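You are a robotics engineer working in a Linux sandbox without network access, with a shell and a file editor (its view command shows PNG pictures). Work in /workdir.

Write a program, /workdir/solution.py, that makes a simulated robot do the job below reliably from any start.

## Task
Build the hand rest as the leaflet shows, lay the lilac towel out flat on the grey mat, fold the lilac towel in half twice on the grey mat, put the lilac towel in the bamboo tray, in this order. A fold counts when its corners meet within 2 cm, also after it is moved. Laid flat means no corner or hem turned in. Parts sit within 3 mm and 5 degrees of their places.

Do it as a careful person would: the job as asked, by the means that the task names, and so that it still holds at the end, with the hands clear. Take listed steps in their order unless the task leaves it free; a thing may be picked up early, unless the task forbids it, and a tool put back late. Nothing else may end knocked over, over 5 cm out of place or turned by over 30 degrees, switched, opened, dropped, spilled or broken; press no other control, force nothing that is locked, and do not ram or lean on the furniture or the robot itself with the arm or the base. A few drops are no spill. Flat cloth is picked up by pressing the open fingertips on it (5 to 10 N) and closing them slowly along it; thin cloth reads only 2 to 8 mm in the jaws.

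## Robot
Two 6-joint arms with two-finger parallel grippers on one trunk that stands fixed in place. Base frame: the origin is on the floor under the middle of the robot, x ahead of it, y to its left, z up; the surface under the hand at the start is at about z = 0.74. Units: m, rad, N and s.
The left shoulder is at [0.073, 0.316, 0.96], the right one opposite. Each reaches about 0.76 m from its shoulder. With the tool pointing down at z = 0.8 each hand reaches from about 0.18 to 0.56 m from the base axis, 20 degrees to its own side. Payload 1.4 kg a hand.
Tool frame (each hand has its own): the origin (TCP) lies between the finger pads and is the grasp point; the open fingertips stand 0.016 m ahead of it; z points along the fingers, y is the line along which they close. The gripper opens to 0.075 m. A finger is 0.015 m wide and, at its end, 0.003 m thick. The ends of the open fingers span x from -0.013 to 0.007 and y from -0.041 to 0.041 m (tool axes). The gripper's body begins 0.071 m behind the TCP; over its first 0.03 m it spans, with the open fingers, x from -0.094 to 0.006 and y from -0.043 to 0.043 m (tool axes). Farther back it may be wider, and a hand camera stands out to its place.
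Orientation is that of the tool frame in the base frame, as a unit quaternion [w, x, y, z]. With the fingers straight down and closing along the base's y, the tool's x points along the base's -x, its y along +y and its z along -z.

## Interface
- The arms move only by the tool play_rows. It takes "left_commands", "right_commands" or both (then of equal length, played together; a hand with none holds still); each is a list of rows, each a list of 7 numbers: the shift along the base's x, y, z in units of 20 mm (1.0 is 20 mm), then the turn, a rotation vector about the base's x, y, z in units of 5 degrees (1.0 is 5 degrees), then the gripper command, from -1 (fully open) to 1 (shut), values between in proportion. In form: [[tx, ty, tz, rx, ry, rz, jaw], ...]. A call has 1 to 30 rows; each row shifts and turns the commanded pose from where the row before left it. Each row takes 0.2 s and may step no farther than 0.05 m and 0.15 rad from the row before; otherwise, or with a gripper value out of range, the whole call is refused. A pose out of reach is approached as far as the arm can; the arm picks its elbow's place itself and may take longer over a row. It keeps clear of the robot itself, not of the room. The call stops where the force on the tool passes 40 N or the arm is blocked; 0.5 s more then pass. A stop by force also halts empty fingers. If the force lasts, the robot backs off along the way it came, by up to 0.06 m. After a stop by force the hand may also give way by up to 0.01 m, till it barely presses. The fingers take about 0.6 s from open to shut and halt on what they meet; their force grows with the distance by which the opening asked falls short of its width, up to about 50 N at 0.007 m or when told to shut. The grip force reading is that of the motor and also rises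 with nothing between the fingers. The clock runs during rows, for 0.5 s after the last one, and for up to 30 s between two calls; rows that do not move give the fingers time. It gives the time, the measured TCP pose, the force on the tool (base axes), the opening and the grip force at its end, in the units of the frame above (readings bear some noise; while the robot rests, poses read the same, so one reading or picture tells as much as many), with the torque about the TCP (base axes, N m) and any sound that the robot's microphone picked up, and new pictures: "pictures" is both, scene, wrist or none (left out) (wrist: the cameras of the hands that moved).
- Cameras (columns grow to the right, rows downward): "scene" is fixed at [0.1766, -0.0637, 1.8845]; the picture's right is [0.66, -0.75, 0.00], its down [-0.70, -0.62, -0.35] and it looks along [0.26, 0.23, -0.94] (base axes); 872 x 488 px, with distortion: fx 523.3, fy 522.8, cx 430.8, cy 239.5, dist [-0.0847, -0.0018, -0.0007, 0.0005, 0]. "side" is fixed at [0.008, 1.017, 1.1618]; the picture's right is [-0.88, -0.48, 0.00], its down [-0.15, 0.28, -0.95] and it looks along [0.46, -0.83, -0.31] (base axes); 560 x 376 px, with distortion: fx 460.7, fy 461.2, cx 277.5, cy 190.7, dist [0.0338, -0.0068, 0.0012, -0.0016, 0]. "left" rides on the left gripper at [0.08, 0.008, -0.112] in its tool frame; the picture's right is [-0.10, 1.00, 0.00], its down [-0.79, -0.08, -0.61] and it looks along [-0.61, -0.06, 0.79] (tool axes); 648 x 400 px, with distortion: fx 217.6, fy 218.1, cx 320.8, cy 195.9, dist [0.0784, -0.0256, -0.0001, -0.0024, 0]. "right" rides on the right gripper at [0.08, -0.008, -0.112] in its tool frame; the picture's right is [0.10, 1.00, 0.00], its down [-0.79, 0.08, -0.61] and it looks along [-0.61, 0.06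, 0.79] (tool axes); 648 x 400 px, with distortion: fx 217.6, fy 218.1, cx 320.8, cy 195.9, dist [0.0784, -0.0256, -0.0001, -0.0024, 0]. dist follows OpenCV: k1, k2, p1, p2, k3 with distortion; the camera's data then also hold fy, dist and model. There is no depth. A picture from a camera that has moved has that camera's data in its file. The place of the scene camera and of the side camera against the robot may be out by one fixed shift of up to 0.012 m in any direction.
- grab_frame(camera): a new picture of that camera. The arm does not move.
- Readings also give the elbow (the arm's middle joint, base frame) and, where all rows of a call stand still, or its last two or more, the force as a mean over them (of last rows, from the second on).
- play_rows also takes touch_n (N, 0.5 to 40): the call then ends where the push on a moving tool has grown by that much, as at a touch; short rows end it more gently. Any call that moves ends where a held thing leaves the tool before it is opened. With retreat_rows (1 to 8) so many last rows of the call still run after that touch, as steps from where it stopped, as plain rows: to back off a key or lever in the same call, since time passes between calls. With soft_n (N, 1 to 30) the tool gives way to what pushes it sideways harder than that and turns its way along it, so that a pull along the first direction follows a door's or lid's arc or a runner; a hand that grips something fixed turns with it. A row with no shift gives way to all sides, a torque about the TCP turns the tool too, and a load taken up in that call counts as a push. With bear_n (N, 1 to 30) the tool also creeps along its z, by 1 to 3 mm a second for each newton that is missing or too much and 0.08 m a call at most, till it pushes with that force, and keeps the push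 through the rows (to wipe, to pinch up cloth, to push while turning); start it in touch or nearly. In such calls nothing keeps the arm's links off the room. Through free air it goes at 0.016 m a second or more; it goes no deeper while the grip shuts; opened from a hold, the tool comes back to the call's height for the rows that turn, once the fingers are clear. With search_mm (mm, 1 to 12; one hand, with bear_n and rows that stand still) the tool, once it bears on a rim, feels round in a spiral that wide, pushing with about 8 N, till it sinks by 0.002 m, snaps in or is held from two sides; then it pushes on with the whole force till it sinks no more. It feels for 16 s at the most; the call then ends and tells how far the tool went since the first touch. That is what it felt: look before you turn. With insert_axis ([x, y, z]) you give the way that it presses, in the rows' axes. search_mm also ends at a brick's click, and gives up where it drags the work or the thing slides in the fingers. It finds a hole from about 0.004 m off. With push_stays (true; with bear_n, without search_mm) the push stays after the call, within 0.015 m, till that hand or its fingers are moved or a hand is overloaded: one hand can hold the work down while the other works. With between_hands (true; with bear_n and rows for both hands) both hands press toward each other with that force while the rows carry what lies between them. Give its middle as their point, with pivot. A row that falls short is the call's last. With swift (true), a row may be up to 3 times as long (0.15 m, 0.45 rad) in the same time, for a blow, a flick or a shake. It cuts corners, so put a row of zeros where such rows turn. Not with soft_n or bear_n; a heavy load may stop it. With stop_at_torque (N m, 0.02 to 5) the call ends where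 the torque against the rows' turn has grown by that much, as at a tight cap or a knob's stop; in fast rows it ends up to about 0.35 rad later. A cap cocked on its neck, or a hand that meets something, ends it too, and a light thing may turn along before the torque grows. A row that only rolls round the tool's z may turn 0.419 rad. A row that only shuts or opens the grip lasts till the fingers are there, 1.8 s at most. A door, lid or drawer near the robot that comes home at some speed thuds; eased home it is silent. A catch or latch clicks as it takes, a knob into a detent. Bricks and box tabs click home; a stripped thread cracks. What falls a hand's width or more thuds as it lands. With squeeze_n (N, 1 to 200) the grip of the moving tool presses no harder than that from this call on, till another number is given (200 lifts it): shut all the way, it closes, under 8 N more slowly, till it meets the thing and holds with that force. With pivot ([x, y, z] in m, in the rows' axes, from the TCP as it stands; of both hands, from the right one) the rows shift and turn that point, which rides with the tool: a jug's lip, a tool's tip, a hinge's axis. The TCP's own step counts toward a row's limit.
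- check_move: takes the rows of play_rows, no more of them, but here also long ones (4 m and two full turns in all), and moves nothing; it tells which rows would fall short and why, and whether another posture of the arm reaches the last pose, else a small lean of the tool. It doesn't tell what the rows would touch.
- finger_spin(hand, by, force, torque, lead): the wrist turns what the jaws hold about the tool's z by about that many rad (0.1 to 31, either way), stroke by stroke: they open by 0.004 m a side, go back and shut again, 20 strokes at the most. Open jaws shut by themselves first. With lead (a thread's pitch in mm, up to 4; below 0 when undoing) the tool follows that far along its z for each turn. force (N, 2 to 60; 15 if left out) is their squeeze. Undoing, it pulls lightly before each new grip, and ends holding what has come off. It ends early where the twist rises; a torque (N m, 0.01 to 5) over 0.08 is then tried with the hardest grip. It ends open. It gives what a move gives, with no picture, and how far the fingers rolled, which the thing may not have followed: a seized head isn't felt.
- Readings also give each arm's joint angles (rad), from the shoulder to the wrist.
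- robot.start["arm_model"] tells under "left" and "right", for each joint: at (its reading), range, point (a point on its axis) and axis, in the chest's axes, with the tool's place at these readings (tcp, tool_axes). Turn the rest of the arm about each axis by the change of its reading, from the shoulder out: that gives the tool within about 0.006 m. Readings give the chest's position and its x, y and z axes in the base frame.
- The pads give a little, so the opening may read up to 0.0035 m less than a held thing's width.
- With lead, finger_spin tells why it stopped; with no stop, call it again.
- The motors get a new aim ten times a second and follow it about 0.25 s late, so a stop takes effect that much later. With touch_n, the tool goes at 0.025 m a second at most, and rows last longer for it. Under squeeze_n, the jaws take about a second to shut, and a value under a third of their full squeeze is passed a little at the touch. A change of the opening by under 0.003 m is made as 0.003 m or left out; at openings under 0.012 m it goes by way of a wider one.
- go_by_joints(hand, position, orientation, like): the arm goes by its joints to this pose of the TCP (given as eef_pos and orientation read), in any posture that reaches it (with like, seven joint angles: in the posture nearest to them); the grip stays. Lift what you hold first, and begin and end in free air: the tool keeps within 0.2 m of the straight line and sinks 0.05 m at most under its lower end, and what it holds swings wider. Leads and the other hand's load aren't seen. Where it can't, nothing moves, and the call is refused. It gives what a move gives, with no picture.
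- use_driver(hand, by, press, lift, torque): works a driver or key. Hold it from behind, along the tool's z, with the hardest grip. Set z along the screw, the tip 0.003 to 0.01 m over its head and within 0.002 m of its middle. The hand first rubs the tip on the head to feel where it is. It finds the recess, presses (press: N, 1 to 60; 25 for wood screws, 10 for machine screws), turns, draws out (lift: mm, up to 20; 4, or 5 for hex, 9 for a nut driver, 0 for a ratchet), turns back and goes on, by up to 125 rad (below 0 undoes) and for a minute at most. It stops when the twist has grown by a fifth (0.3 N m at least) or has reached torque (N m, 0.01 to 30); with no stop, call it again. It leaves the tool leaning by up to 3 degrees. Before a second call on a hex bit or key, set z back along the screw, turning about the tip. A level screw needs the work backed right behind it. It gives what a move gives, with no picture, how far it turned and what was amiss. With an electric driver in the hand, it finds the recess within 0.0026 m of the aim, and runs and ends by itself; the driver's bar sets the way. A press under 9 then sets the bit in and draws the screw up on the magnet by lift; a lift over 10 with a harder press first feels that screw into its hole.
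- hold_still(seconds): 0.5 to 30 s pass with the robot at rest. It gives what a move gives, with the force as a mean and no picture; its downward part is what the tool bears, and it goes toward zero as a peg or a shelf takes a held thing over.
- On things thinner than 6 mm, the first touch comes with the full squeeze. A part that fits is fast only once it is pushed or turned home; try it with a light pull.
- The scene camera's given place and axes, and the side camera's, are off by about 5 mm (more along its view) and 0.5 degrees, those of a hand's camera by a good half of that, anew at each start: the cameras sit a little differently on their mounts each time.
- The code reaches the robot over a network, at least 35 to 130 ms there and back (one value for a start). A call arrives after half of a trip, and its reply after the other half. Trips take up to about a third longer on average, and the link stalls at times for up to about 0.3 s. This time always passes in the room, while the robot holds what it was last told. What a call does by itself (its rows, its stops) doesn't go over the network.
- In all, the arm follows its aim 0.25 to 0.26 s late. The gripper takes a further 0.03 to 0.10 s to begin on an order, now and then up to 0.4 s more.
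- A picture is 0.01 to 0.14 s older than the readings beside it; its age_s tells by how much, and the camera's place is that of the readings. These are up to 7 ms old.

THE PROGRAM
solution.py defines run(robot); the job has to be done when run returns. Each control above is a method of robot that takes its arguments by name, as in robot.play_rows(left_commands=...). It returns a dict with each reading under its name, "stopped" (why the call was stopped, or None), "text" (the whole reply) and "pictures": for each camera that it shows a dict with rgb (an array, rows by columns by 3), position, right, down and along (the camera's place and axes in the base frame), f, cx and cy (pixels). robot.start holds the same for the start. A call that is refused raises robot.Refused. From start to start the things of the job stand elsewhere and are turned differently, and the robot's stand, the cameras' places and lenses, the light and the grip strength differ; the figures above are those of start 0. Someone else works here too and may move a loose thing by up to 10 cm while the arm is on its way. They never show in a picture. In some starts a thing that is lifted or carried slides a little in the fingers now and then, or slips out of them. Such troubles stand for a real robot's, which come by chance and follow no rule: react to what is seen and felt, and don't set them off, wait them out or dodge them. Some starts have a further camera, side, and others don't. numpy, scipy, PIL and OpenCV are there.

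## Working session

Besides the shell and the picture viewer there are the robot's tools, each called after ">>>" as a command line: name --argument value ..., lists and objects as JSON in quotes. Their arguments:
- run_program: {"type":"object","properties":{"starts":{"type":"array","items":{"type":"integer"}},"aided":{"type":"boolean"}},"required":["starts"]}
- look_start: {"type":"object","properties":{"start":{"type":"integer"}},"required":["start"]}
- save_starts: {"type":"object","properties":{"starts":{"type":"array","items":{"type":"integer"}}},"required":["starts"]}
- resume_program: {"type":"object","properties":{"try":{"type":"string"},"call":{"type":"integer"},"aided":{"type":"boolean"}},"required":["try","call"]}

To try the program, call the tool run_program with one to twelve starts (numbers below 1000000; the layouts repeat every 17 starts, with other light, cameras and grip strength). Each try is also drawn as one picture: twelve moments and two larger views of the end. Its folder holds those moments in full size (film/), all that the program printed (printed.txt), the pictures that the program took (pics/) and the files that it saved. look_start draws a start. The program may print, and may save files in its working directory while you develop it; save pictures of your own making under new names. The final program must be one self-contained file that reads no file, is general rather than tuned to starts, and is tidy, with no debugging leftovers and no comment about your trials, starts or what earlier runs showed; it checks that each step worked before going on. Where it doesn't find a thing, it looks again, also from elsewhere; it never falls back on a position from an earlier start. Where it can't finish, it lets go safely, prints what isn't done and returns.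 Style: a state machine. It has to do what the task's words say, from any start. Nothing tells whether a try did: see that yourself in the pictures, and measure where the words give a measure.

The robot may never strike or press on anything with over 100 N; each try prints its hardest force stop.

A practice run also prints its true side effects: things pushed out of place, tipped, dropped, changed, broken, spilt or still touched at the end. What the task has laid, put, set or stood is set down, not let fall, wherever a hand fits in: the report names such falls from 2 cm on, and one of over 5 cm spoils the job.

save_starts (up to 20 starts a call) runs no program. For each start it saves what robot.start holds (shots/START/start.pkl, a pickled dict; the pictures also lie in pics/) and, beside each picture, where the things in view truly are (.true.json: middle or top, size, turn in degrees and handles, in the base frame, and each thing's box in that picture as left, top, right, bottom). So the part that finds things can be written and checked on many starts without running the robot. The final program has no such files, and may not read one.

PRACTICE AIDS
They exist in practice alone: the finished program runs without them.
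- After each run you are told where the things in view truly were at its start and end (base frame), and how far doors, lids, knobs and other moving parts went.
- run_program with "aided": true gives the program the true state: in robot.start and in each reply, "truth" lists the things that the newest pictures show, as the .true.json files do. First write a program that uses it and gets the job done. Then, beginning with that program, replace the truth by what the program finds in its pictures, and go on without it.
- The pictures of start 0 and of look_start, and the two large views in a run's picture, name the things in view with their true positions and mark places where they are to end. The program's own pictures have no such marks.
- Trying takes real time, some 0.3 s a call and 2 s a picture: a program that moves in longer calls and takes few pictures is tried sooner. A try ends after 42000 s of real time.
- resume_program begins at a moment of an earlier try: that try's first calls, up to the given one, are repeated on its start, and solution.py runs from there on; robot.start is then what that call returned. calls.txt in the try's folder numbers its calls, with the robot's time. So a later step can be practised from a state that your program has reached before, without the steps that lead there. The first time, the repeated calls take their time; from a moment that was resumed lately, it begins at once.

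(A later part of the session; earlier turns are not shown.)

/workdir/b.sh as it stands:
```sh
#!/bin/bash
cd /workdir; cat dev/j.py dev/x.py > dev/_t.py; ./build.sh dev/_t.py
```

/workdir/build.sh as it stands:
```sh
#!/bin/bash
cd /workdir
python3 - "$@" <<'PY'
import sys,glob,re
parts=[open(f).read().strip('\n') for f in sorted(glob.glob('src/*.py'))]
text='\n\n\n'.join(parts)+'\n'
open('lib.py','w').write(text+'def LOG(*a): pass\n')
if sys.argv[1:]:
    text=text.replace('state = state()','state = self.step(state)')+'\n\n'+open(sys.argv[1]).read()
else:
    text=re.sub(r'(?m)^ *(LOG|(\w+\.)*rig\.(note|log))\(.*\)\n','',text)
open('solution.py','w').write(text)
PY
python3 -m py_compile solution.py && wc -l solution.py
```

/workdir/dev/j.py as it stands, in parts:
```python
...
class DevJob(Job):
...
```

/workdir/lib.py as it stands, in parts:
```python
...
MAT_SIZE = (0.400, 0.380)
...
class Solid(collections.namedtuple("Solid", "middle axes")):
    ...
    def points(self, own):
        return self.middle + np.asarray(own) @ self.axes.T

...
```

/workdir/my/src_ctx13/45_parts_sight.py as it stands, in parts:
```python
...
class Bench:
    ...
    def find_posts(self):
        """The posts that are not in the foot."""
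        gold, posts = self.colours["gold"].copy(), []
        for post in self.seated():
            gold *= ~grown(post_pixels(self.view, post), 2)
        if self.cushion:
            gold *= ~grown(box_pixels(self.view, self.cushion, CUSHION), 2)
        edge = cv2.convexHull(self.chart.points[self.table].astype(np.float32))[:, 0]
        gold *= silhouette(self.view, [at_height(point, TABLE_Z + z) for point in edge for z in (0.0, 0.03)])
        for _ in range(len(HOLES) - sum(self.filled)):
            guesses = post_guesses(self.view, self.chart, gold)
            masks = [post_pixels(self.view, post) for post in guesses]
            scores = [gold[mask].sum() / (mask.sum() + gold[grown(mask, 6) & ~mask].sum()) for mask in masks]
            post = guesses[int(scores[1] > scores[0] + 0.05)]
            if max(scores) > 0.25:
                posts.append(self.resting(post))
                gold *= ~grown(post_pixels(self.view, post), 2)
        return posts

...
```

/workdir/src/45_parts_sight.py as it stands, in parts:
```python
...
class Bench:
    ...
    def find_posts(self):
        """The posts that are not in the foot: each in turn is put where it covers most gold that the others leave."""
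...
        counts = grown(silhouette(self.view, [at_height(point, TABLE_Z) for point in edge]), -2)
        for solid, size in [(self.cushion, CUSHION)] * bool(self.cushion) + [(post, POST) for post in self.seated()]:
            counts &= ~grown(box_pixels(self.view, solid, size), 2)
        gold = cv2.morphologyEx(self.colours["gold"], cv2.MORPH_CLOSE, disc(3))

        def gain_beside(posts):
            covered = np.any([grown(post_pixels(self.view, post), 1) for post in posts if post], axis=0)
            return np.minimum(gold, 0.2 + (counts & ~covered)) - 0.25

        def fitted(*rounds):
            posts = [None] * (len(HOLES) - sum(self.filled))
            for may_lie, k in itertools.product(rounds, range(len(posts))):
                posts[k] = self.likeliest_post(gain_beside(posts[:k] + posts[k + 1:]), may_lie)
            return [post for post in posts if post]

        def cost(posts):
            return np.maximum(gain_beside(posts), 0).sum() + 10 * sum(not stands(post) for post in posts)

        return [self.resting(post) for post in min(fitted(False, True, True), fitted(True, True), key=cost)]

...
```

```bash
cd /workdir && cat dev/s_h.py; cat src/50_towel_sight.py
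```

```text
from vis import *
import re
# fold 1 T-B; fold 2: T-left, T-right, B-right against B-left: held, after, in the tray
def parse(l): return np.array([[int(x) for x in m.split()] for m in re.findall(r'\(([-\d ]+)\)',l)])
def cycles(runs):
    R=[]
    for d in sorted(sum((glob.glob(f'/workdir/runs/{a}_start*') for a in runs),[]),key=lambda d:(d.split('/')[-1][:3],int(d.split('start')[1]))):
        L=open(d+'/log.txt').read().split('\n'); r=None; last=None; act=None
        for i,l in enumerate(L):
            if l.startswith('== '):
                st=l.split()[1]
                if st=='first_fold':
                    c=last; m=c.mean(0); order=[int(np.argmax((c-m)[:,:2]@v)) for v in ([-1,1],[1,1],[1,-1],[-1,-1])]
                    r=dict(d=d,name=d.split('/')[-1].replace('start','')[1:],flat=c[order],call=int(l.split()[3]),v={},bad=''); R.append(r)
                if st in('first_fold','second_fold','put_away'): act=st[0]
                elif st not in('survey_towel','recover') and not st.startswith('check'): act=None
            if not act: 
                if l.startswith('     T open'): last=parse(l)
                continue
            if re.match(r'\[\d+\] gap ',l): r[act+'est']=1000*float(l.split()[2])
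            if l.startswith('     variant'): r['v']=eval(l[13:])
            if l and l[0] not in ' [=': r['bad']+=act+':'+l.split(': ')[-1][:30]+';'
            if l.startswith('     T open'):
                last=parse(l); h=L[i-1].split(); tag=h[1]
                if tag=='area': tag=''; r[act+'pic']=int(h[0][1:])
                elif 'w=' in h[-1]: r[act+tag+'w']=float(h[-1][2:]); r[act+tag+'p']=parse(L[i-1]); r[act+'hand']=h[3]; r[act+tag+'pic']=int(h[2][1:])
                r[act+tag]=last[order]; r[act+tag+'open']=float(l.split()[2])
    return R
G=lambda c:max(norm((a-b)[:2]) for a in c for b in c)
if __name__=='__main__':
    f=lambda v:'%3d%4d'%tuple(v[:2]); S=lambda c,ks=(1,2,3):','.join(f(c[k]-c[0]) for k in ks)
    for r in sorted(cycles(sys.argv[1:]),key=lambda r:os.environ.get('K') and str([r['v'].get(k) for k in os.environ['K'].split(',')]) or ''):
        o=f"{r['name']:6s}"+' '.join(str(len(v) if isinstance(v,tuple) else v) for v in r['v'].values())
        if 'f' in r: c=r['f']; o+=f" L{f(c[1]-c[0])} R{f(c[2]-c[3])}"
        if 's' in r and 'sfolded' in r: o+=f" |{r['shand']} {r['spinchedw']} {S(r['s'])} G{G(r['s']):2.0f}/{r.get('sest',0):2.0f}"
        if 'p' in r and 'pdown' in r: o+=f" |{r['ppinchedw']} {S(r['p'])} G{G(r['p']):2.0f}/{r.get('pest',0):2.0f}"
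        print(o,r['bad'])
# ---------------------------------------------------------------------------------------------
# Seeing the towel and the tray
# ---------------------------------------------------------------------------------------------

Corner = collections.namedtuple("Corner", "tip inward angle score place")


class Outline:
    """The towel's outline on the table, run through anticlockwise in even steps."""

    STEP = 0.002

    def __init__(self, chart, mask, unknown, z):
        contour = max(cv2.findContours(mask.astype(np.uint8), cv2.RETR_EXTERNAL, cv2.CHAIN_APPROX_NONE)[0], key=len)
        cells = contour[::-1 if cv2.contourArea(contour, True) < 0 else 1, 0]
        points = ndimage.gaussian_filter1d(chart.place(cells), 1.5, axis=0, mode="wrap")
        run = np.r_[0.0, np.cumsum(np.linalg.norm(np.diff(points, axis=0), axis=1))]
        even = np.arange(0, run[-1], self.STEP)
        self.points = np.stack([np.interp(even, run, points[:, 0]), np.interp(even, run, points[:, 1]),
                                np.full(len(even), z)], 1)
        self.seen = np.interp(even, run, grown(unknown, 3)[cells[:, 1], cells[:, 0]]) == 0
        self.area = cv2.contourArea(self.points[:, :2].astype(np.float32))
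        self.middle = at_height(chart.points[mask].mean(0), z)

    @classmethod
    def find(cls, view, chart, z=CLOTH_Z):
        """The largest lilac patch in this part of the picture, or None."""
        tint = tints(view)
        signals = np.dstack([tint[..., :2].min(2), tint[..., 0] - tint[..., 1], tint[..., 2]])
        drawn, shown = chart.drawn(view, z, signals)
        lilac, reddish, bright = np.moveaxis(drawn, 2, 0)
        likely = shown & (lilac > 0.1) & (reddish < 0.25) & (bright > -0.5)
        core = largest(grown(likely, -0.004 / chart.cell))
        if core.sum() * chart.cell ** 2 < 6e-4:
            return None
        mask = shown & (lilac > 0.55 * np.median(lilac[core])) & (reddish < 0.3)
        mask &= bright > np.median(bright[core]) - 1.0
        mask = grown(grown(ndimage.binary_fill_holes(mask), -1), 1)
        labels = ndimage.label(mask)[0]
        unknown = ~shown
        unknown[[0, -1]] = unknown[:, [0, -1]] = True
        return cls(chart, labels == np.bincount(labels[core]).argmax(), unknown, z)

    def corner_at(self, index, span):
        """How the outline would be read as two straight hems that meet here."""
        lines, crooked = [], 0.0
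        for sign in (1, -1):
            some = (index + sign * np.arange(3, round(span / self.STEP))) % len(self.points)
            some = some[np.cumprod(self.seen[some]) > 0]
            if len(some) < 7:
                return None
            middle = self.points[some].mean(0)
            _, spread, axes = np.linalg.svd(self.points[some] - middle, full_matrices=False)
            lines.append((middle, axes[0] * np.sign(axes[0] @ (middle - self.points[index]))))
            crooked += spread[1] / np.sqrt(len(some))
        (ahead, onward), (behind, backward) = lines
        angle = np.arctan2(np.cross(onward, backward)[2], onward @ backward)
        if not 0.5 < angle < 2.4:
            return None
        tip = crossing(ahead, onward, behind, backward)
        blunt = np.linalg.norm(self.points - tip, axis=1).min()
        misfit = ((angle - np.pi / 2) / 0.4) ** 2 + (blunt / 0.008) ** 2 + (crooked / 0.002) ** 2
        inward = unit(onward + backward)
        return Corner(tip + inward * max(0.0, blunt - 0.003), inward, angle, 1 / (1 + misfit), index)

    def corners(self, span=0.04):
        """The pointed places of the outline in their order, each scored as a corner of the cloth."""
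        ahead, behind = (unit(np.roll(self.points, shift, 0) - self.points) for shift in (-7, 7))
        bend = np.pi - np.arctan2(np.cross(ahead, behind)[:, 2], (ahead * behind).sum(1)) % (2 * np.pi)
        peaks = np.flatnonzero((bend == ndimage.maximum_filter1d(bend, 21, mode="wrap")) & (bend > 0.55) & self.seen)
        return [corner for corner in (self.corner_at(index, span) for index in peaks) if corner]

    def outermost(self, inward, near=None):
        """The place of the outline that stands out farthest against this direction, as a blunt corner."""
        away = 0.0 if near is None else np.linalg.norm(self.points - near, axis=1) > 0.03
        index = np.argmin(self.points @ inward + away)
        return Corner(self.points[index], inward, np.pi, 0.08, index)

    def tips(self):
        """The corners, and the blunt places that stand out between them."""
        tips = self.corners()
        for blunt in (self.outermost(bearing(angle)) for angle in np.arange(0, 2 * np.pi, np.pi / 8)):
            if all(norm(blunt.tip - other.tip) > 0.04 for other in tips):
                ahead, behind = self.points[(blunt.place + np.array([15, -15])) % len(self.points)]
                tips.append(blunt._replace(inward=np.cross(UP, unit(ahead - behind))))
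        return tips

    def between(self, first, second):
        """The length of the outline from one corner on to another."""
        return (second.place - first.place) % len(self.points) * self.STEP

    def frame(self):
        """The four-sided figure that fits the outline: near right, far right, far left and near left corner."""
        box = cv2.boxPoints(cv2.minAreaRect(self.points[:, :2].astype(np.float32)))
        box = np.array(sorted((at_height(point, self.middle[2]) for point in box),
                              key=lambda point: heading(point - at_height(box.mean(0), 0))))
        sides = []
        for start, end in zip(box, np.roll(box, -1, 0)):
            local = Solid.level((start + end) / 2, heading(end - start))
            along, inward, _ = local.own(self.points).T
            near = (np.abs(along) < 0.4 * norm(end - start)) & (inward < 0.03)
            slope, offset = np.polyfit(along[near], inward[near], 1) if near.sum() > 15 else (0.0, 0.0)
            sides.append((local.points(offset * Y), local.axes @ unit([1.0, slope, 0.0])))
        return np.array([crossing(*sides[k - 1], *sides[k]) for k in range(4)])

    def is_rectangle(self, depth, width, within):
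        """Whether the towel lies as a rectangle of this size, squarely before the robot."""
        frame = self.frame()
        sides = np.linalg.norm(frame - np.roll(frame, -1, 0), axis=1)
        strays = [abs(cv2.pointPolygonTest(frame[:, :2].astype(np.float32), point[:2].tolist(), True))
                  for point in self.points]
        LOG("rectangle", sides, np.max(strays), heading(frame[1] - frame[0]))
        return (np.all(np.abs(sides - [depth, width] * 2) < within) and max(strays) < within
                and abs(heading(frame[1] + frame[2] - frame[0] - frame[3])) < 0.25)

    def frame_corners(self):
        frame = self.frame()
        return [Corner(point, unit(unit(before - point) + unit(after - point)), np.pi / 2, 1.0, 0)
                for before, point, after in zip(np.roll(frame, 1, 0), frame, np.roll(frame, -1, 0))]

    def edge_near(self, edge, length):
        """The middle of the straight edge of this length that lies about there; None if there is none."""
        local = Solid.level(edge.tip, heading(edge.inward))
        inward, along, _ = local.own(self.points[self.seen]).T
        side = (np.abs(along) < 0.35 * length) & (np.abs(inward) < 0.025)
        if side.sum() < 20:
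            return None
        slope, offset = np.polyfit(along[side], inward[side], 1)
        ends = [along[(np.abs(inward - offset - 0.028) < 0.016) & (np.abs(along - end) < 0.03)]
                for end in (length / 2, -length / 2)]
        if min(map(len, ends)) < 5:
            return None
        middle = np.mean([np.median(end) for end in ends])
        return edge._replace(tip=local.points([offset + slope * middle, middle, 0.0]),
                             inward=local.axes @ unit([1.0, -slope, 0.0]))

    def overhang(self, flat):
        """How far the doubled towel stands out over the near hem of the flat one, at its left and at its right."""
        near_right, _, _, near_left = flat.frame()
        ahead, across, _ = Solid.level(near_right, heading(near_left - near_right) - np.pi / 2).own(self.points).T
        return [-ahead[np.abs(across - at) < 0.012].min(initial=TOWEL) for at in (TOWEL - 0.03, 0.025)]

    def beyond(self, solid, size):
        """How far the outline stands out over a level rectangle."""
        return float((np.abs(solid.own(self.points)[:, :2]) - np.array(size[:2]) / 2).max())


def top_edge(view, corner, along, inward):
    """The top layer's edge near a corner, as the innermost line where the cloth gets brighter: point and direction."""
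    runs, depths, slopes = np.arange(0.004, 0.056, 0.002), np.arange(-0.012, 0.04, 0.001), np.linspace(-0.3, 0.3, 21)
    points = corner + runs[:, None] * along + (depths[:, None, None] + slopes[:, None] * runs)[..., None] * inward
    blue = np.log(blur(view.image[..., 2], 0.5) + 5)
    inside, outside = (sample(blue, view.pixels(points + side * inward)) for side in (0.0015, -0.0015))
    scores = np.clip(inside - outside, -0.08, 0.16).mean(2)
    best = scores.max(1)
    peaks = np.flatnonzero((best == ndimage.maximum_filter1d(best, 5)) & (best > 0.04))
    peak = peaks[-1] if len(peaks) else best.argmax()
    return corner + depths[peak] * inward, unit(along + slopes[scores[peak].argmax()] * inward)


class OpenCorner:
    """The near left corner of the twice folded towel, where its own four corners lie on one another.

    The top layer is the brightest, and lower ones show where they stand out. Places are told from the top layer's
    corner, ahead and to the right."""

    def __init__(self, view, middle, level):
        self.level, self.outline = level, Outline.find(view, Chart.around(middle, 0.14, 0.001), level + 0.011)
        near_right, _, far_left, near_left = self.outline.frame()
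        self.ahead, self.right = ahead, right = unit(far_left - near_left), unit(near_right - near_left)
        self.top = at_height(near_left + 0.01 * (ahead + right), level + 0.023)
        for _ in range(3):
            self.top = crossing(*top_edge(view, self.top, ahead, right), *top_edge(view, self.top, right, ahead))
        rounded = [self.outermost(self.outline, angle) for angle in (0.25, np.pi / 4, 1.3)]
        self.upper = np.vstack([[0.0, 0.0], np.array(rounded) - [0.0, 0.0015]])

    def own(self, outline):
        return (outline.points[outline.seen] - self.top) @ np.array([self.ahead, self.right]).T

    def outermost(self, outline, angle, reach=0.025):
        own = self.own(outline)
        return own[np.argmin(own @ bearing(angle)[:2] + np.maximum(own.max(1) - reach, 0.0) * 100)]

    def bottom_seen(self, view):
        """The bottom layer's corner in a picture from low down before it; None if it makes no step there."""
        chart = Chart.around(self.top + 0.012 * (self.ahead + self.right), 0.05, 0.0005)
        low, high = (Outline.find(view, chart, self.level + height) for height in (0.003, 0.012))
        if not all(outline and outline.seen.any() for outline in (low, high)):
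            return None
        ahead, right = self.outermost(low, 0.3, 0.04) - [0.001, 0.003]
        step = right - self.outermost(high, 1.3, 0.04)[1]
        return [ahead, self.upper[-1, 1] + step] if step > 0.004 else None

    def bottom_reckoned(self, overhang):
        """The hidden bottom corner is drawn in as far as the other layers have taken up its length."""
        ahead, right = self.own(self.outline).T
        width = right[np.abs(ahead - 0.025) < 0.012].max(initial=0.0)
        return [self.upper[1, 0] + max(0.003, overhang - 0.005), 1.6 * (width - 0.1405)]

    def gap(self, bottom):
        """The greatest distance between two of the corners."""
        corners = np.vstack([self.upper, bottom])
        LOG("corners", self.top, corners)
        return np.linalg.norm(corners - corners[:, None], axis=2).max()


def find_tray(view, mat):
    """The bamboo tray, which is redder than the table round it; None if it doesn't show."""
    chart = Chart(mat[:2] + [-0.22, -0.65], mat[:2] + [0.42, 0.0], 0.003)
    red, blue, _ = np.moveaxis(chart.drawn(view, TABLE_Z + TRAY[2] - 0.004, tints(view))[0], 2, 0)
    wood, on_mat = blue < -0.2, chart.under(flat_outline(MAT_SIZE, mat, 0.02)[0])
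    if not wood.any():
        return None
    redder = np.where(wood, ramp(red - np.median(red[wood]), 0.015, 0.085), 0.25 * ~on_mat)
    score, middle, yaw = chart.best_rectangle(redder, TRAY - 0.004, 0.018, np.radians(np.arange(-44, 46, 2)))
    LOG("tray", score, middle, yaw)
    return Solid.level(at_height(middle, TABLE_Z + TRAY[2] / 2), yaw) if score > 0.35 else None


def drop_before(mat):
    """The space before the mat, where the table ends, as a box."""
    return Solid.level(placed([-MAT_SIZE[0] / 2 - 0.124, 0.0, -0.05], mat), mat[3]), np.array([0.2, 2.0, 0.1])


def robot_stand():
    """The robot's own stand, as a box."""
    return Solid.level(STAND[2] / 2 * UP), STAND * [2, 2, 1]


def rim_of(tray):
    """The tray's four walls as boxes."""
    walls, size = [tray.spun(k * np.pi / 2) for k in range(4)], np.r_[TRAY_WALL, TRAY[1:]]
    return [(Solid(wall.points((TRAY[0] - TRAY_WALL) / 2 * X), wall.axes), size) for wall in walls]
```

```bash
cd /workdir && python3 - <<'E'
f='src/45_parts_sight.py'
s=open(f).read()
old='''        edge = cv2.convexHull(self.chart.points[self.table].astype(np.float32))[:, 0]
'''
assert old in s
s=s.replace(old,'''        off_tray = self.chart.points[..., 1] > self.mat[1] - MAT_SIZE[1] / 2 + 0.03
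        edge = cv2.convexHull(self.chart.points[self.table & off_tray].astype(np.float32))[:, 0]
''')
open(f,'w').write(s)
E
./build.sh; cd dev; time python3 t_posts.py q | tail
```

```text
2438 solution.py
222 Counter({(True, 'ok'): 390, (False, 'ok'): 37, (False, 'wrong'): 1})
True [1.786 3.579 5.483 6.494]
False [2.612 2.612 4.103 4.103]
048_start10/s009 [(False, 'wrong')] 0
real	2m22.851s
user	4m31.350s
sys	0m2.081s
```

```bash
cd /workdir/dev && python3 s_h.py 081 082 | cut -c1-170
```

```text
81_59  L 58 -93 R287  49 f:the towel slipped out of the f;
81_59  L  0   6 R -4  19 |r 4.2   0   7,  0  14,  3  12 G14/17 |4.9   1  11, -1  14, -3   7 G14/12 s:a hand did not get over the to;
81_59  L 10  10 R -6  19 |r 4.2  11  14,  0  12, 11  16 G19/18 |8.4   7  17, -7  11, -5  11 G18/15 s:a hand did not get over the to;
81_59  L  1   3 R -6  19 |r 4.2  -4  12, -5  17,  3  17 G18/20 |6.8   0  14, -2  16, -1  11 G16/21 s:a hand did not get over the to;
81_60  L -3   4 R  0  15 |r 4.2  -4   5,-10   0, -3  -2 G10/13 |7.0   0   7, -7   5, -7  -2 G11/ 9 s:a hand did not get over the to;
81_60  L-27  -1 R -4  17 
81_60  L-36  -6 R -3  21 
81_60  L-31   4 R -3  13 
81_61  L-29   7 R-31  16 
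81_61  L-30 -11 R -5  18 
81_61  L 11  -1 R  0  14 |r 4.3   5   0,  2   1,  4  -2 G 5/13 |4.6   5   3,  2   2, -6 -11 G18/14 s:a hand did not get over the to;
81_61  L  1   3 R -4  20 |r 4.1   3   6, -7  -1,  0  -2 G12/16 |6.4   1   6, -6   4, -8  -9 G17/13 s:a hand did not get over the to;
81_64  L -1   7 R  2  23 |r 4.3  -1   7, -2   8,  0   1 G 8/15 |6.1   0   9, -1  11, -6  -4 G16/18 s:a hand did not get over the to;
81_64  L  3   4 R  1  17 |r 4.3   4   7, -4   3, -3   3 G 9/23 |6.8   5  10, -4  11, -7   3 G14/12 s:a hand did not get over the to;
81_64  L  2   1 R  7  17 s:a hand did not get over the to;
81_64  L -6   0 R-18  11 
81_66  L-17  13 R-13  12 
81_66  L  4   6 R-31  18 
81_66  L-14   3 R -9   8 |l 4.1 -14  -5, -8  22, -9  -4 G28/ 0 s:a hand did not get over the to;
81_66  L  0   4 R  2  10 |l 4.1  -1   3,  3  29, -5   6 G29/31 |6.0   2   0,  8  16, -6  -4 G24/24 s:a hand did not get over the to;p:the towel slipped out of the f;
81_67  L-10   9 R-20  13 |l 3.9  -9   9, -7  18, 13  17 G23/25 |6.7 -10  12,-11  21,  2  15 G24/22 s:a hand did not get over the to;
81_67  L  4  11 R -3   8 |l 4.2   5  12, -2  21,  6   8 G21/29 |7.0   6  14, -1  22,  1   5 G22/17 s:a hand did not get over the to;
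81_67  L  4  11 R  0  22 |l 3.9   6   9, -2  17,  6   8 G17/23 |6.4   5   9, -5  18, -4   4 G19/19 s:a hand did not get over the to;
81_68  L-28  -1 R -6  20 
81_68  L -3  10 R -7  19 |l 4.0  -1   7, -5  23,  4  11 G24/28 |5.0   2   5, -8  20, -5   6 G22/22 s:a hand did not get over the to;
81_68  L-30   2 R -1  15 
81_68  L-32   1 R -3  18 
81_69  L  3  32 R  5  21 |r 4.3  -2  35, -8  32,-11  29 G35/19 |4.8  25  18, 21  16,  9   8 G31/32 s:a hand did not get over the to;
81_69  L293 -10 R291  -9 f:the towel slipped out of the f;
81_69  L  2  10 R  0  16 |r 4.5   5  13, -2   5,  7  -4 G17/22 |5.0   5  13, -3   5, -5  -8 G23/24 s:a hand did not get over the to;
81_69  L  1  15 R -5  18 |r 4.6   4  19, -2  13,  2  13 G19/18 |4.1  11  20,  3  13,  5  11 G23/17 s:a hand did not get over the to;
81_70  L  1   8 R -2  22 |r 4.0   1   9, -6  13,  0   4 G14/26 |6.7   1   9, -6  12, -6  -2 G14/15 s:a hand did not get over the to;
81_70  L  4   5 R 14  19 |r 4.3   3   8, -2   2,-10   2 G14/18 |4.7   8  10,  4   6,-11   1 G21/24 s:a hand did not get over the to;
81_70  L  0  -1 R -3  14 |r 4.3  -5   5, -6   8, -2   4 G10/21 |4.5  -1   8, -3  11, -5   1 G11/16 s:a hand did not get over the to;
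81_72  L-33  -3 R -3  22 
81_72  L  2   9 R -4  21 |r 3.8   2  10, -6   5,  2   6 G10/23 |6.3   2  13, -4  10, -2   4 G13/17 s:a hand did not get over the to;
81_72  L-36   1 R -8  15 
81_72  L-25   2 R -6  15 
81_73  L-26   2 R  1  22 
81_73  L -4   0 R -2  18 |r 4.5  -5   1,  0   2,  3  -2 G 9/18 |4.4  -1   5,  5   7,  0  -8 G16/14 s:a hand did not get over the to;
81_73  L-29  -6 R  1  18 
81_73  L -1   2 R -3  20 s:a hand did not get over the to;
82_71  L-25   5 R-23  10 
82_71  L  0  12 R  1  14 |l 4.0   0  10, -3  19, -4   6 G19/26 |6.7   2   9, -9  20,-11   6 G22/20 
82_71  L -3   5 R -7  17 |l 3.8  -5  10,  1  14,  4   3 G14/23 |6.1  -1  12,  4  12,  1  -1 G13/11 p:END 3;
82_77  L -4   7 R-23  19 
82_77  L -4   3 R -5  18 |r 4.3 -10  10, -7  17,  1  12 G18/21 |6.1  -5  12, -6  14, -5   6 G15/13 p:END 2;
82_78  L-18  15 R-40  23 
82_78  L  5  14 R  1  19 |r 4.2   7  16, -3  12,  2  14 G17/ 0 
82_78  L -4   7 R -5  18 |r 4.2  -5   7, -9  14,  0   9 G17/ 0 
82_78  L-10  13 R -6  17 |r 4.2 -13  13, -9  23, -4  18 G25/24 |7.1  -8  13, -4  18, -4   8 G18/21 
82_78  L  2   6 R -1  15 |r 4.2   3   6,  1  10,  5   1 G10/20 |6.3   0   6,  0   9, -4  -8 G17/18 
82_78  L -4   8 R -5  16 |r 4.2  -5  10, -4   9,  7  10 G12/18 |5.9  -1  12,  2   9,  5   6 G12/14 p:END 6;
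82_83  L -1   6 R  5   9 |l 4.2  -1   6,  7  22,  7   0 G23/28 |6.4   1   4,  8  16,  0  -6 G23/25 
82_83  L-51   4 R-11  11 
82_83  L-22   8 R  8  12 
82_83  L-27  -3 R-26  -1 
82_83  L-17   7 R -7   7 
82_83  L -3   2 R -3  11 |l 3.9  -3   3, -2  13, -1  -2 G15/22 |5.0   1   8, -2  14, -4  -2 G16/16 p:END 6;
82_84  L  7  16 R -3  18 |l 4.1   5  11,  0  13,  2   5 G13/18 |6.7  11  17,  6  19,  5   9 G20/ 0 
82_84  L  3  18 R -3  25 |l 4.1   2  13,  4  16, 11   5 G16/23 |7.5   3  13,  0  17,  0   3 G17/16 p:END 2;
82_85  L -9   7 R -4  15 |l 3.7 -10   2,  1  26,  0   8 G26/33 
82_85  L -2   5 R -6  14 |l 6.3  -5  12, -1  14,  3  10 G14/23 |4.8   1  13,  2  11, -2   5 G13/ 9 p:END 2;
82_86  L -7  11 R  3  18 |r 4.1  -7  11,  2  16,  7   3 G16/26 |7.6  -2  10,  3  16,  1   0 G16/18 
82_86  L -1  15 R  0  17 |r 4.1   0  14, -2   4,  2   0 G14/15 |6.2   1  16, -1   9, -3  -3 G19/21 
82_86  L-29  11 R -7  17 
82_86  L  0   8 R -5  17 |r 4.3   1  10,  4   7, 16  -2 G19/21 |6.2   3  10,  6  10,  5  -5 G15/15 p:END 4;
82_87  L -5   4 R  1  11 |r 4.1  -6   5,  4  12,  1  -2 G14/27 |6.1  -4   8,  6  12, -2  -9 G22/15 p:END 1;
82_89  L -5   9 R -4  17 |r 4.1  -5  11,  1  15,  6  12 G15/18 |6.4  -3  13,  1  15,  3   7 G15/14 p:END 1;
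82_90  L  0  11 R -7  14 |r 3.8  -3  12,  4  16,  9   7 G16/24 |6.2  -1  15,  4  18,  1   4 G18/10 p:END 1;
82_91  L -7   6 R -3  13 |r 4.4  -6   8, -4   3,  1  -5 G15/16 |5.3  -4   5, -4   1, -7 -15 G20/20 
82_91  L  1   4 R -2  15 |r 4.8  -1   2, -4   3, -1  -7 G10/22 |4.6   1   6,  4   3,  2 -11 G17/23 
82_91  L  0   8 R  3  15 |r 4.6   3  16,  5  -2,  2  -2 G18/24 |6.2   6  17,  4   2, -5   0 G20/20 
82_91  L -4   6 R -1  19 |r 4.6  -4  12, -1  12,  2   6 G13/19 |4.8  -2  15,  2  14, -2   2 G15/15 p:END 4;
```

```bash
cd /workdir && cat > dev/x.py <<'E'
DevJob.KEEP=('check_tray',)
E
./b.sh
```

```text
2578 solution.py
```

>>> run_program --starts '[100,105,117,122,118,119]' --aided true

```text
start 100: the program ran to its end; ended at 2002 s after 1136 calls; force stops 0; side effects: none; picture: runs/088_start100/film.png
truly, at the start (base frame, m): hand rest foot middle [0.577, 0.367, 0.75], turned 45.0 degrees; wrist cushion middle [0.411, 0.507, 0.76], turned 1.0 degrees; gold post middle [0.421, 0.426, 0.772], turned -106.0 degrees; gold post middle [0.339, 0.568, 0.772], turned 125.0 degrees; gold post middle [0.347, 0.389, 0.772], turned -55.0 degrees; lilac towel middle [0.451, -0.23, 0.761], its own corners [[0.549, -0.17, 0.743], [0.489, -0.274, 0.743], [0.484, -0.34, 0.75], [0.357, -0.132, 0.75]], 30% lying open; grey mat top [0.512, 0.15, 0.741], turned -90.0 degrees; tray top [0.677, -0.18, 0.745], turned -90.0 degrees
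truly, at the end (base frame, m): hand rest foot middle [0.453, 0.513, 0.749], turned -165.0 degrees; wrist cushion middle [0.454, 0.514, 0.821], turned 15.0 degrees; gold post middle [0.453, 0.513, 0.779], turned -153.0 degrees; gold post middle [0.52, 0.531, 0.779], turned -145.0 degrees; gold post middle [0.385, 0.495, 0.779], turned -28.0 degrees; lilac towel middle [0.658, -0.203, 0.757], its own corners [[0.592, -0.139, 0.748], [0.588, -0.131, 0.769], [0.591, -0.121, 0.761], [0.592, -0.127, 0.756]], 26% lying open; grey mat top [0.512, 0.15, 0.741], turned -90.0 degrees; tray top [0.677, -0.18, 0.745], turned -90.0 degrees

start 105: the program ran to its end; ended at 1843 s after 1113 calls; force stops 0; side effects: none; picture: runs/088_start105/film.png
truly, at the start (base frame, m): hand rest foot middle [0.641, 0.435, 0.749], turned 78.0 degrees; wrist cushion middle [0.494, 0.513, 0.76], turned 64.0 degrees; gold post middle [0.383, 0.397, 0.772], turned -6.0 degrees; gold post middle [0.342, 0.414, 0.772], turned 12.0 degrees; gold post middle [0.388, 0.564, 0.772], turned -144.0 degrees; lilac towel middle [0.442, -0.239, 0.759], its own corners [[0.511, -0.144, 0.743], [0.48, -0.274, 0.743], [0.515, -0.323, 0.746], [0.297, -0.2, 0.75]], 35% lying open; grey mat top [0.512, 0.1, 0.741], turned -90.0 degrees; tray top [0.677, -0.23, 0.745], turned -90.0 degrees
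truly, at the end (base frame, m): hand rest foot middle [0.466, 0.447, 0.749], turned 146.0 degrees; wrist cushion middle [0.466, 0.447, 0.821], turned -34.0 degrees; gold post middle [0.523, 0.408, 0.779], turned 5.0 degrees; gold post middle [0.465, 0.447, 0.779], turned 9.0 degrees; gold post middle [0.407, 0.487, 0.779], turned -155.0 degrees; lilac towel middle [0.684, -0.225, 0.757], its own corners [[0.616, -0.142, 0.764], [0.616, -0.147, 0.758], [0.622, -0.159, 0.748], [0.619, -0.16, 0.77]], 26% lying open; grey mat top [0.512, 0.1, 0.741], turned -90.0 degrees; tray top [0.677, -0.23, 0.745], turned -90.0 degrees

start 117: the program ran to its end; ended at 1671 s after 965 calls; force stops 0; side effects: none; picture: runs/088_start117/film.png
truly, at the start (base frame, m): hand rest foot middle [0.577, 0.367, 0.75], turned 45.0 degrees; wrist cushion middle [0.411, 0.507, 0.76], turned 1.0 degrees; gold post middle [0.421, 0.426, 0.772], turned -106.0 degrees; gold post middle [0.339, 0.568, 0.772], turned 125.0 degrees; gold post middle [0.347, 0.389, 0.772], turned -55.0 degrees; lilac towel middle [0.451, -0.23, 0.761], its own corners [[0.549, -0.17, 0.743], [0.489, -0.274, 0.743], [0.484, -0.34, 0.75], [0.357, -0.132, 0.75]], 30% lying open; grey mat top [0.512, 0.15, 0.741], turned -90.0 degrees; tray top [0.677, -0.18, 0.745], turned -90.0 degrees
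truly, at the end (base frame, m): hand rest foot middle [0.451, 0.51, 0.749], turned 135.0 degrees; wrist cushion middle [0.452, 0.51, 0.821], turned -45.0 degrees; gold post middle [0.401, 0.56, 0.779], turned -78.0 degrees; gold post middle [0.501, 0.461, 0.779], turned 119.0 degrees; gold post middle [0.451, 0.51, 0.779], turned -44.0 degrees; lilac towel middle [0.679, -0.182, 0.757], its own corners [[0.612, -0.119, 0.748], [0.61, -0.11, 0.767], [0.613, -0.102, 0.761], [0.612, -0.103, 0.755]], 26% lying open; grey mat top [0.512, 0.15, 0.741], turned -90.0 degrees; tray top [0.677, -0.18, 0.745], turned -90.0 degrees

start 122: the program ran to its end; ended at 3043 s after 1751 calls; force stops 0; side effects: none; picture: runs/088_start122/film.png
truly, at the start (base frame, m): hand rest foot middle [0.641, 0.435, 0.749], turned 78.0 degrees; wrist cushion middle [0.494, 0.513, 0.76], turned 64.0 degrees; gold post middle [0.383, 0.397, 0.772], turned -6.0 degrees; gold post middle [0.342, 0.414, 0.772], turned 12.0 degrees; gold post middle [0.388, 0.564, 0.772], turned -144.0 degrees; lilac towel middle [0.442, -0.239, 0.759], its own corners [[0.511, -0.144, 0.743], [0.48, -0.274, 0.743], [0.515, -0.323, 0.746], [0.297, -0.2, 0.75]], 35% lying open; grey mat top [0.512, 0.1, 0.741], turned -90.0 degrees; tray top [0.677, -0.23, 0.745], turned -90.0 degrees
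truly, at the end (base frame, m): hand rest foot middle [0.461, 0.458, 0.749], turned 155.0 degrees; wrist cushion middle [0.46, 0.458, 0.821], turned -25.0 degrees; gold post middle [0.524, 0.429, 0.779], turned -8.0 degrees; gold post middle [0.46, 0.458, 0.779], turned 11.0 degrees; gold post middle [0.397, 0.488, 0.779], turned -155.0 degrees; lilac towel middle [0.678, -0.231, 0.756], its own corners [[0.62, -0.177, 0.767], [0.607, -0.17, 0.748], [0.597, -0.164, 0.753], [0.593, -0.164, 0.76]], 27% lying open; grey mat top [0.512, 0.1, 0.741], turned -90.0 degrees; tray top [0.677, -0.23, 0.745], turned -90.0 degrees

start 118: the program ran to its end; ended at 2463 s after 1474 calls; force stops 0; side effects: none; picture: runs/088_start118/film.png
truly, at the start (base frame, m): hand rest foot middle [0.55, 0.405, 0.749], turned -6.0 degrees; wrist cushion middle [0.522, 0.624, 0.76], turned -84.0 degrees; gold post middle [0.317, 0.486, 0.772], turned 125.0 degrees; gold post middle [0.415, 0.543, 0.772], turned -125.0 degrees; gold post middle [0.361, 0.43, 0.772], turned -21.0 degrees; lilac towel middle [0.385, -0.184, 0.76], its own corners [[0.463, -0.1, 0.743], [0.417, -0.221, 0.742], [0.448, -0.274, 0.746], [0.255, -0.127, 0.749]], 34% lying open; grey mat top [0.462, 0.15, 0.741], turned -90.0 degrees; tray top [0.627, -0.18, 0.745], turned -90.0 degrees
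truly, at the end (base frame, m): hand rest foot middle [0.331, 0.647, 0.749], turned 70.0 degrees; wrist cushion middle [0.332, 0.647, 0.821], turned -110.0 degrees; gold post middle [0.332, 0.647, 0.779], turned 142.0 degrees; gold post middle [0.356, 0.712, 0.779], turned 165.0 degrees; gold post middle [0.307, 0.581, 0.779], turned 5.0 degrees; lilac towel middle [0.626, -0.178, 0.757], its own corners [[0.547, -0.118, 0.749], [0.558, -0.112, 0.765], [0.56, -0.108, 0.759], [0.547, -0.106, 0.755]], 27% lying open; grey mat top [0.462, 0.15, 0.741], turned -90.0 degrees; tray top [0.627, -0.18, 0.745], turned -90.0 degrees

start 119: the program ran to its end; ended at 2075 s after 1248 calls; force stops 0; side effects: none; picture: runs/088_start119/film.png
truly, at the start (base frame, m): hand rest foot middle [0.501, 0.342, 0.75], turned -159.0 degrees; wrist cushion middle [0.499, 0.481, 0.76], turned -3.0 degrees; gold post middle [0.276, 0.423, 0.772], turned 84.0 degrees; gold post middle [0.305, 0.332, 0.772], turned -16.0 degrees; gold post middle [0.288, 0.472, 0.772], turned -135.0 degrees; lilac towel middle [0.339, -0.218, 0.76], its own corners [[0.403, -0.126, 0.743], [0.368, -0.259, 0.743], [0.385, -0.331, 0.743], [0.221, -0.157, 0.749]], 36% lying open; grey mat top [0.412, 0.1, 0.741], turned -90.0 degrees; tray top [0.577, -0.23, 0.745], turned -90.0 degrees; bamboo tray middle [0.577, -0.23, 0.752], turned -90.0 degrees
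truly, at the end (base frame, m): hand rest foot middle [0.391, 0.58, 0.749], turned -159.0 degrees; wrist cushion middle [0.391, 0.581, 0.821], turned 21.0 degrees; gold post middle [0.39, 0.581, 0.779], turned 95.0 degrees; gold post middle [0.325, 0.556, 0.779], turned 22.0 degrees; gold post middle [0.457, 0.605, 0.779], turned 118.0 degrees; lilac towel middle [0.582, -0.228, 0.757], its own corners [[0.512, -0.168, 0.766], [0.511, -0.15, 0.764], [0.511, -0.157, 0.754], [0.516, -0.157, 0.748]], 28% lying open; grey mat top [0.412, 0.1, 0.741], turned -90.0 degrees; tray top [0.577, -0.23, 0.745], turned -90.0 degrees
```

```bash
cd /workdir/dev && python3 s_h.py 088 | cut -c1-150; for s in 100 105 117 118 119 122; do echo $s $(grep -a '^== ' ../runs/088_start$s/log.txt | awk '{print $2}' | sort | uniq -c | grep -v survey | awk '{printf "%s:%s ",$2,$1}'); done; grep -ah '^[a-z]' ../runs/088_start*/log.txt | sort | uniq -c
```

```text
88_100 L -3   5 R  1  15 |l 4.2  -3   0,  3   8,  8  -7 G16/26 |7.3  -1   2,  2  10,  0 -10 G20/23 
88_100 L -7   2 R -2   9 |l 3.8  -6   1,  0  14,  3  -4 G18/26 |7.0  -2   3,  1  12, -6  -8 G21/22 
88_100 L -4   3 R -3   7 |l 3.7  -4   3, -3  18,  2   2 G18/28 
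88_100 L-52  -4 R-21  11 
88_100 L-28   5 R-19  11 
88_100 L-14   5 R-12  11 
88_100 L -4   0 R -2  12 |l 3.8  -3   7, -4  17, -5   8 G17/27 |4.1   0  12, -1  18, -4   8 G18/12 p:END 7;
88_105 L -5   7 R -1  21 |l 3.8  -7   2,  5  15,  4  -6 G21/28 
88_105 L-14   5 R -3  16 
88_105 L -2   6 R -3  13 |l 3.8  -4   8,  1  17,  2   2 G17/25 |6.4  -2  10, -1  14, -6  -4 G19/20 
88_105 L-13   7 R -2  16 |r 4.1 -11   6,  0  18, -2   5 G18/26 |5.5  -5   3,  6  11, -1  -6 G18/21 
88_105 L -2   6 R -1  14 |l 3.8  -3   7,  7  24,  5  11 G25/28 
88_105 L -4   5 R -2  12 |l 3.8  -4   4,  4  20,  4   5 G20/27 |7.8  -1   7,  4  23,  0   7 G23/19 
88_105 L -6   3 R-12  12 |l 4.3  -5   7, -4  18,  4   3 G18/26 |6.4  -6  11, -6  16, -3  -1 G17/16 p:END 7;
88_117 L -6   2 R-11   8 
88_117 L  1   6 R  0   6 |l 3.6   1   5,  5  17,  5  -3 G20/24 |6.5   2   7,  4  19,  0   0 G19/23 
88_117 L -8   2 R  0   6 
88_117 L  6   3 R -5  12 |l 4.3   5   4,  5  10,  7  -4 G14/17 |4.3   5   7,  9   4,  4 -11 G18/19 
88_117 L -5   4 R 10  13 |l 4.0  -5   2, 15  17,-12  -6 G35/41 
88_117 L -4   8 R -6  17 |l 4.3  -6  11, -6  18, -6  13 G19/23 |6.8   0  16,  1  17, -2   9 G17/16 p:END 6;
88_118 L -2   8 R -1  21 |l 4.1  -2   4,  6  12, 14   6 G16/30 
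88_118 L -1  13 R  2  13 |l 4.1  -1  13, -1  20,  4  12 G20/28 
88_118 L -1  13 R -4  19 |l 4.0  -2   8, 11  19, 17  13 G22/28 
88_118 L  8  12 R  7  11 |l 4.1   9  11,  5  14,  2   1 G15/25 |4.6   8  13,  6  15,  0  -1 G17/20 
88_118 L-15  10 R-13  16 
88_118 L-12   8 R  4  21 |l 4.4  -8   9, -7  10,  3  13 G13/23 |8.1  -3  12, -7  14, -6  15 G16/21 
88_118 L  4  14 R -5  15 |l 4.1   5  11,  6  16, 15  13 G20/24 |7.7   5  12,  3  15,  8  10 G15/20 
88_118 L 12   8 R -2  17 |l 4.3   9   9,  6  14,  8   9 G15/27 |6.0   8  12,  2  16, -1   6 G16/19 
88_118 L  5  16 R -3  20 |l 4.3   4  12,  0  14,  6   8 G14/26 |7.9   3  13, -5  14, -4   4 G15/30 
88_118 L -3   7 R -2  14 |l 6.4  -2   8, 12   7, 15   4 G17/20 |6.4   0  12, 13  10, 11   6 G16/14 p:END 10;
88_119 L -9   2 R -4  14 |l 5.0  -9   3, -3  10,  1  -7 G17/22 |6.5  -9   2, -6   3,-10 -16 G19/22 s:the doubled towel's edge is ou;
88_119 L -6   6 R -4  16 |l 4.0  -4  11, -5   9,  1  -1 G13/17 |7.2  -1  12, -7   5, -7  -9 G22/24 
88_119 L -1   0 R -2  17 |l 4.3  -1  13,  4  23,  6  16 G23/53 
88_119 L -9   0 R-29  12 
88_119 L -4   1 R -1  13 |l 3.6  -5   3, -1  12, -1  -4 G16/27 |4.3  -1   4,  0  10, -4  -9 G19/23 
88_119 L  6   9 R-10  17 |l 4.0   5   9,  2  13, 12  -1 G17/22 |6.1   4   9, -1  10,  2  -8 G18/22 
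88_119 L -2  -4 R -1  13 |l 4.3  -2  -2, -1   9,  2  -6 G15/31 
88_119 L -5  -1 R-13  12 |l 4.0  -6   0, -6  10,  4  -5 G18/25 |6.8  -5   0, -5   7, -4 -11 G18/18 p:END 8;
88_122 L -3   6 R -1  19 |r 4.1  -3   3,  5  11,  6   1 G12/21 |5.5  -1   7,  5  18,  0  -1 G20/22 
88_122 L-43   8 R-23  11 
88_122 L  1   4 R -2  18 |l 3.6   1   4,  5  15,  5   4 G16/25 |6.3   2   2, -2  11, -5  -5 G16/19 
88_122 L-29   7 R-23   9 
88_122 L -8   5 R -2  13 |l 3.9  -9   6,  4  15,  3  -2 G17/26 |6.0  -6  10,  3  14, -4  -8 G23/20 
88_122 L  3   5 R  2  17 |l 4.1   1   6,  8  13,  4  -1 G15/20 |6.4   0   6,  1   6, -7 -13 G21/24 
88_122 L  1  -1 R  3   8 |l 3.9  -4   3,  1  16, -2  -5 G21/23 |4.3  -3   4, -2  10, -7 -15 G25/24 
88_122 L -4   6 R -3  21 |l 4.1  -4   7,  0   9,  4  -1 G11/22 |5.6  -1  11, -1  10, -5  -5 G16/19 
88_122 L -1   6 R 11  15 |l 4.1  -2   5, 17  15,  3   1 G23/31 
88_122 L  5   1 R -2  11 |l 3.8   0   5,  9  22,  3   1 G24/23 |3.6  13  -3, 26   1, 18 -18 G26/24 
88_122 L -6   0 R-37   8 |l 4.6  -8   4,  4   6, 27  -8 G37/35 |6.0 -10   6,-14   6, 13  -7 G30/28 p:the towel does not lie in the ;p:END 11;
100 calibrate_arms:1 check_first_fold:6 check_second_fold:4 check_tray:3 find_the_mat:1 first_fold:7 fit_cushion:1 fit_post:6 fold_anew:5 move_cushion_aside:1 place_foot:2 pull_towel:2 put_away:3 recover:4 second_fold:4 spread_towel:16 stand_post:3 unfold_towel:6
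105 calibrate_arms:1 check_first_fold:7 check_second_fold:6 check_tray:4 find_the_mat:1 first_fold:7 fit_cushion:1 fit_post:3 fold_anew:6 move_cushion_aside:1 place_foot:3 pull_towel:2 put_away:4 recover:2 second_fold:6 spread_towel:16 unfold_towel:6
117 calibrate_arms:1 check_first_fold:6 check_second_fold:4 check_tray:3 find_the_mat:1 first_fold:6 fit_cushion:1 fit_post:4 fold_anew:5 move_cushion_aside:1 place_foot:1 pull_towel:3 put_away:3 recover:2 second_fold:4 spread_towel:16 unfold_towel:5
118 calibrate_arms:1 check_first_fold:10 check_second_fold:9 check_tray:6 find_the_mat:1 first_fold:10 fit_cushion:1 fit_post:3 fold_anew:9 place_foot:1 pull_towel:1 put_away:6 recover:1 second_fold:9 spread_towel:20 unfold_towel:9
119 calibrate_arms:1 check_first_fold:9 check_second_fold:7 check_tray:5 find_the_mat:1 first_fold:8 fit_cushion:1 fit_post:3 fold_anew:7 place_foot:1 pull_towel:4 put_away:5 recover:4 second_fold:8 spread_towel:21 unfold_towel:7
122 calibrate_arms:1 check_first_fold:10 check_second_fold:9 check_tray:8 find_the_mat:1 first_fold:11 fit_cushion:1 fit_post:3 fold_anew:9 move_cushion_aside:1 place_foot:3 pull_towel:4 put_away:8 recover:5 second_fold:9 spread_towel:30 unfold_towel:10
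      1 fit post: the post did not meet its seat
      3 fit post: the post is not in the hand
      4 place foot: the foot is not in the hand
      1 second fold: the doubled towel's edge is out of reach
      1 spread towel: a corner of the towel could not be pinched
      2 spread towel: a hand did not get down to the towel
      2 spread towel: the towel slipped out of the fingers
      1 stand post: the post is not where it was
      3 unfold towel: the towel could not be pinched
```

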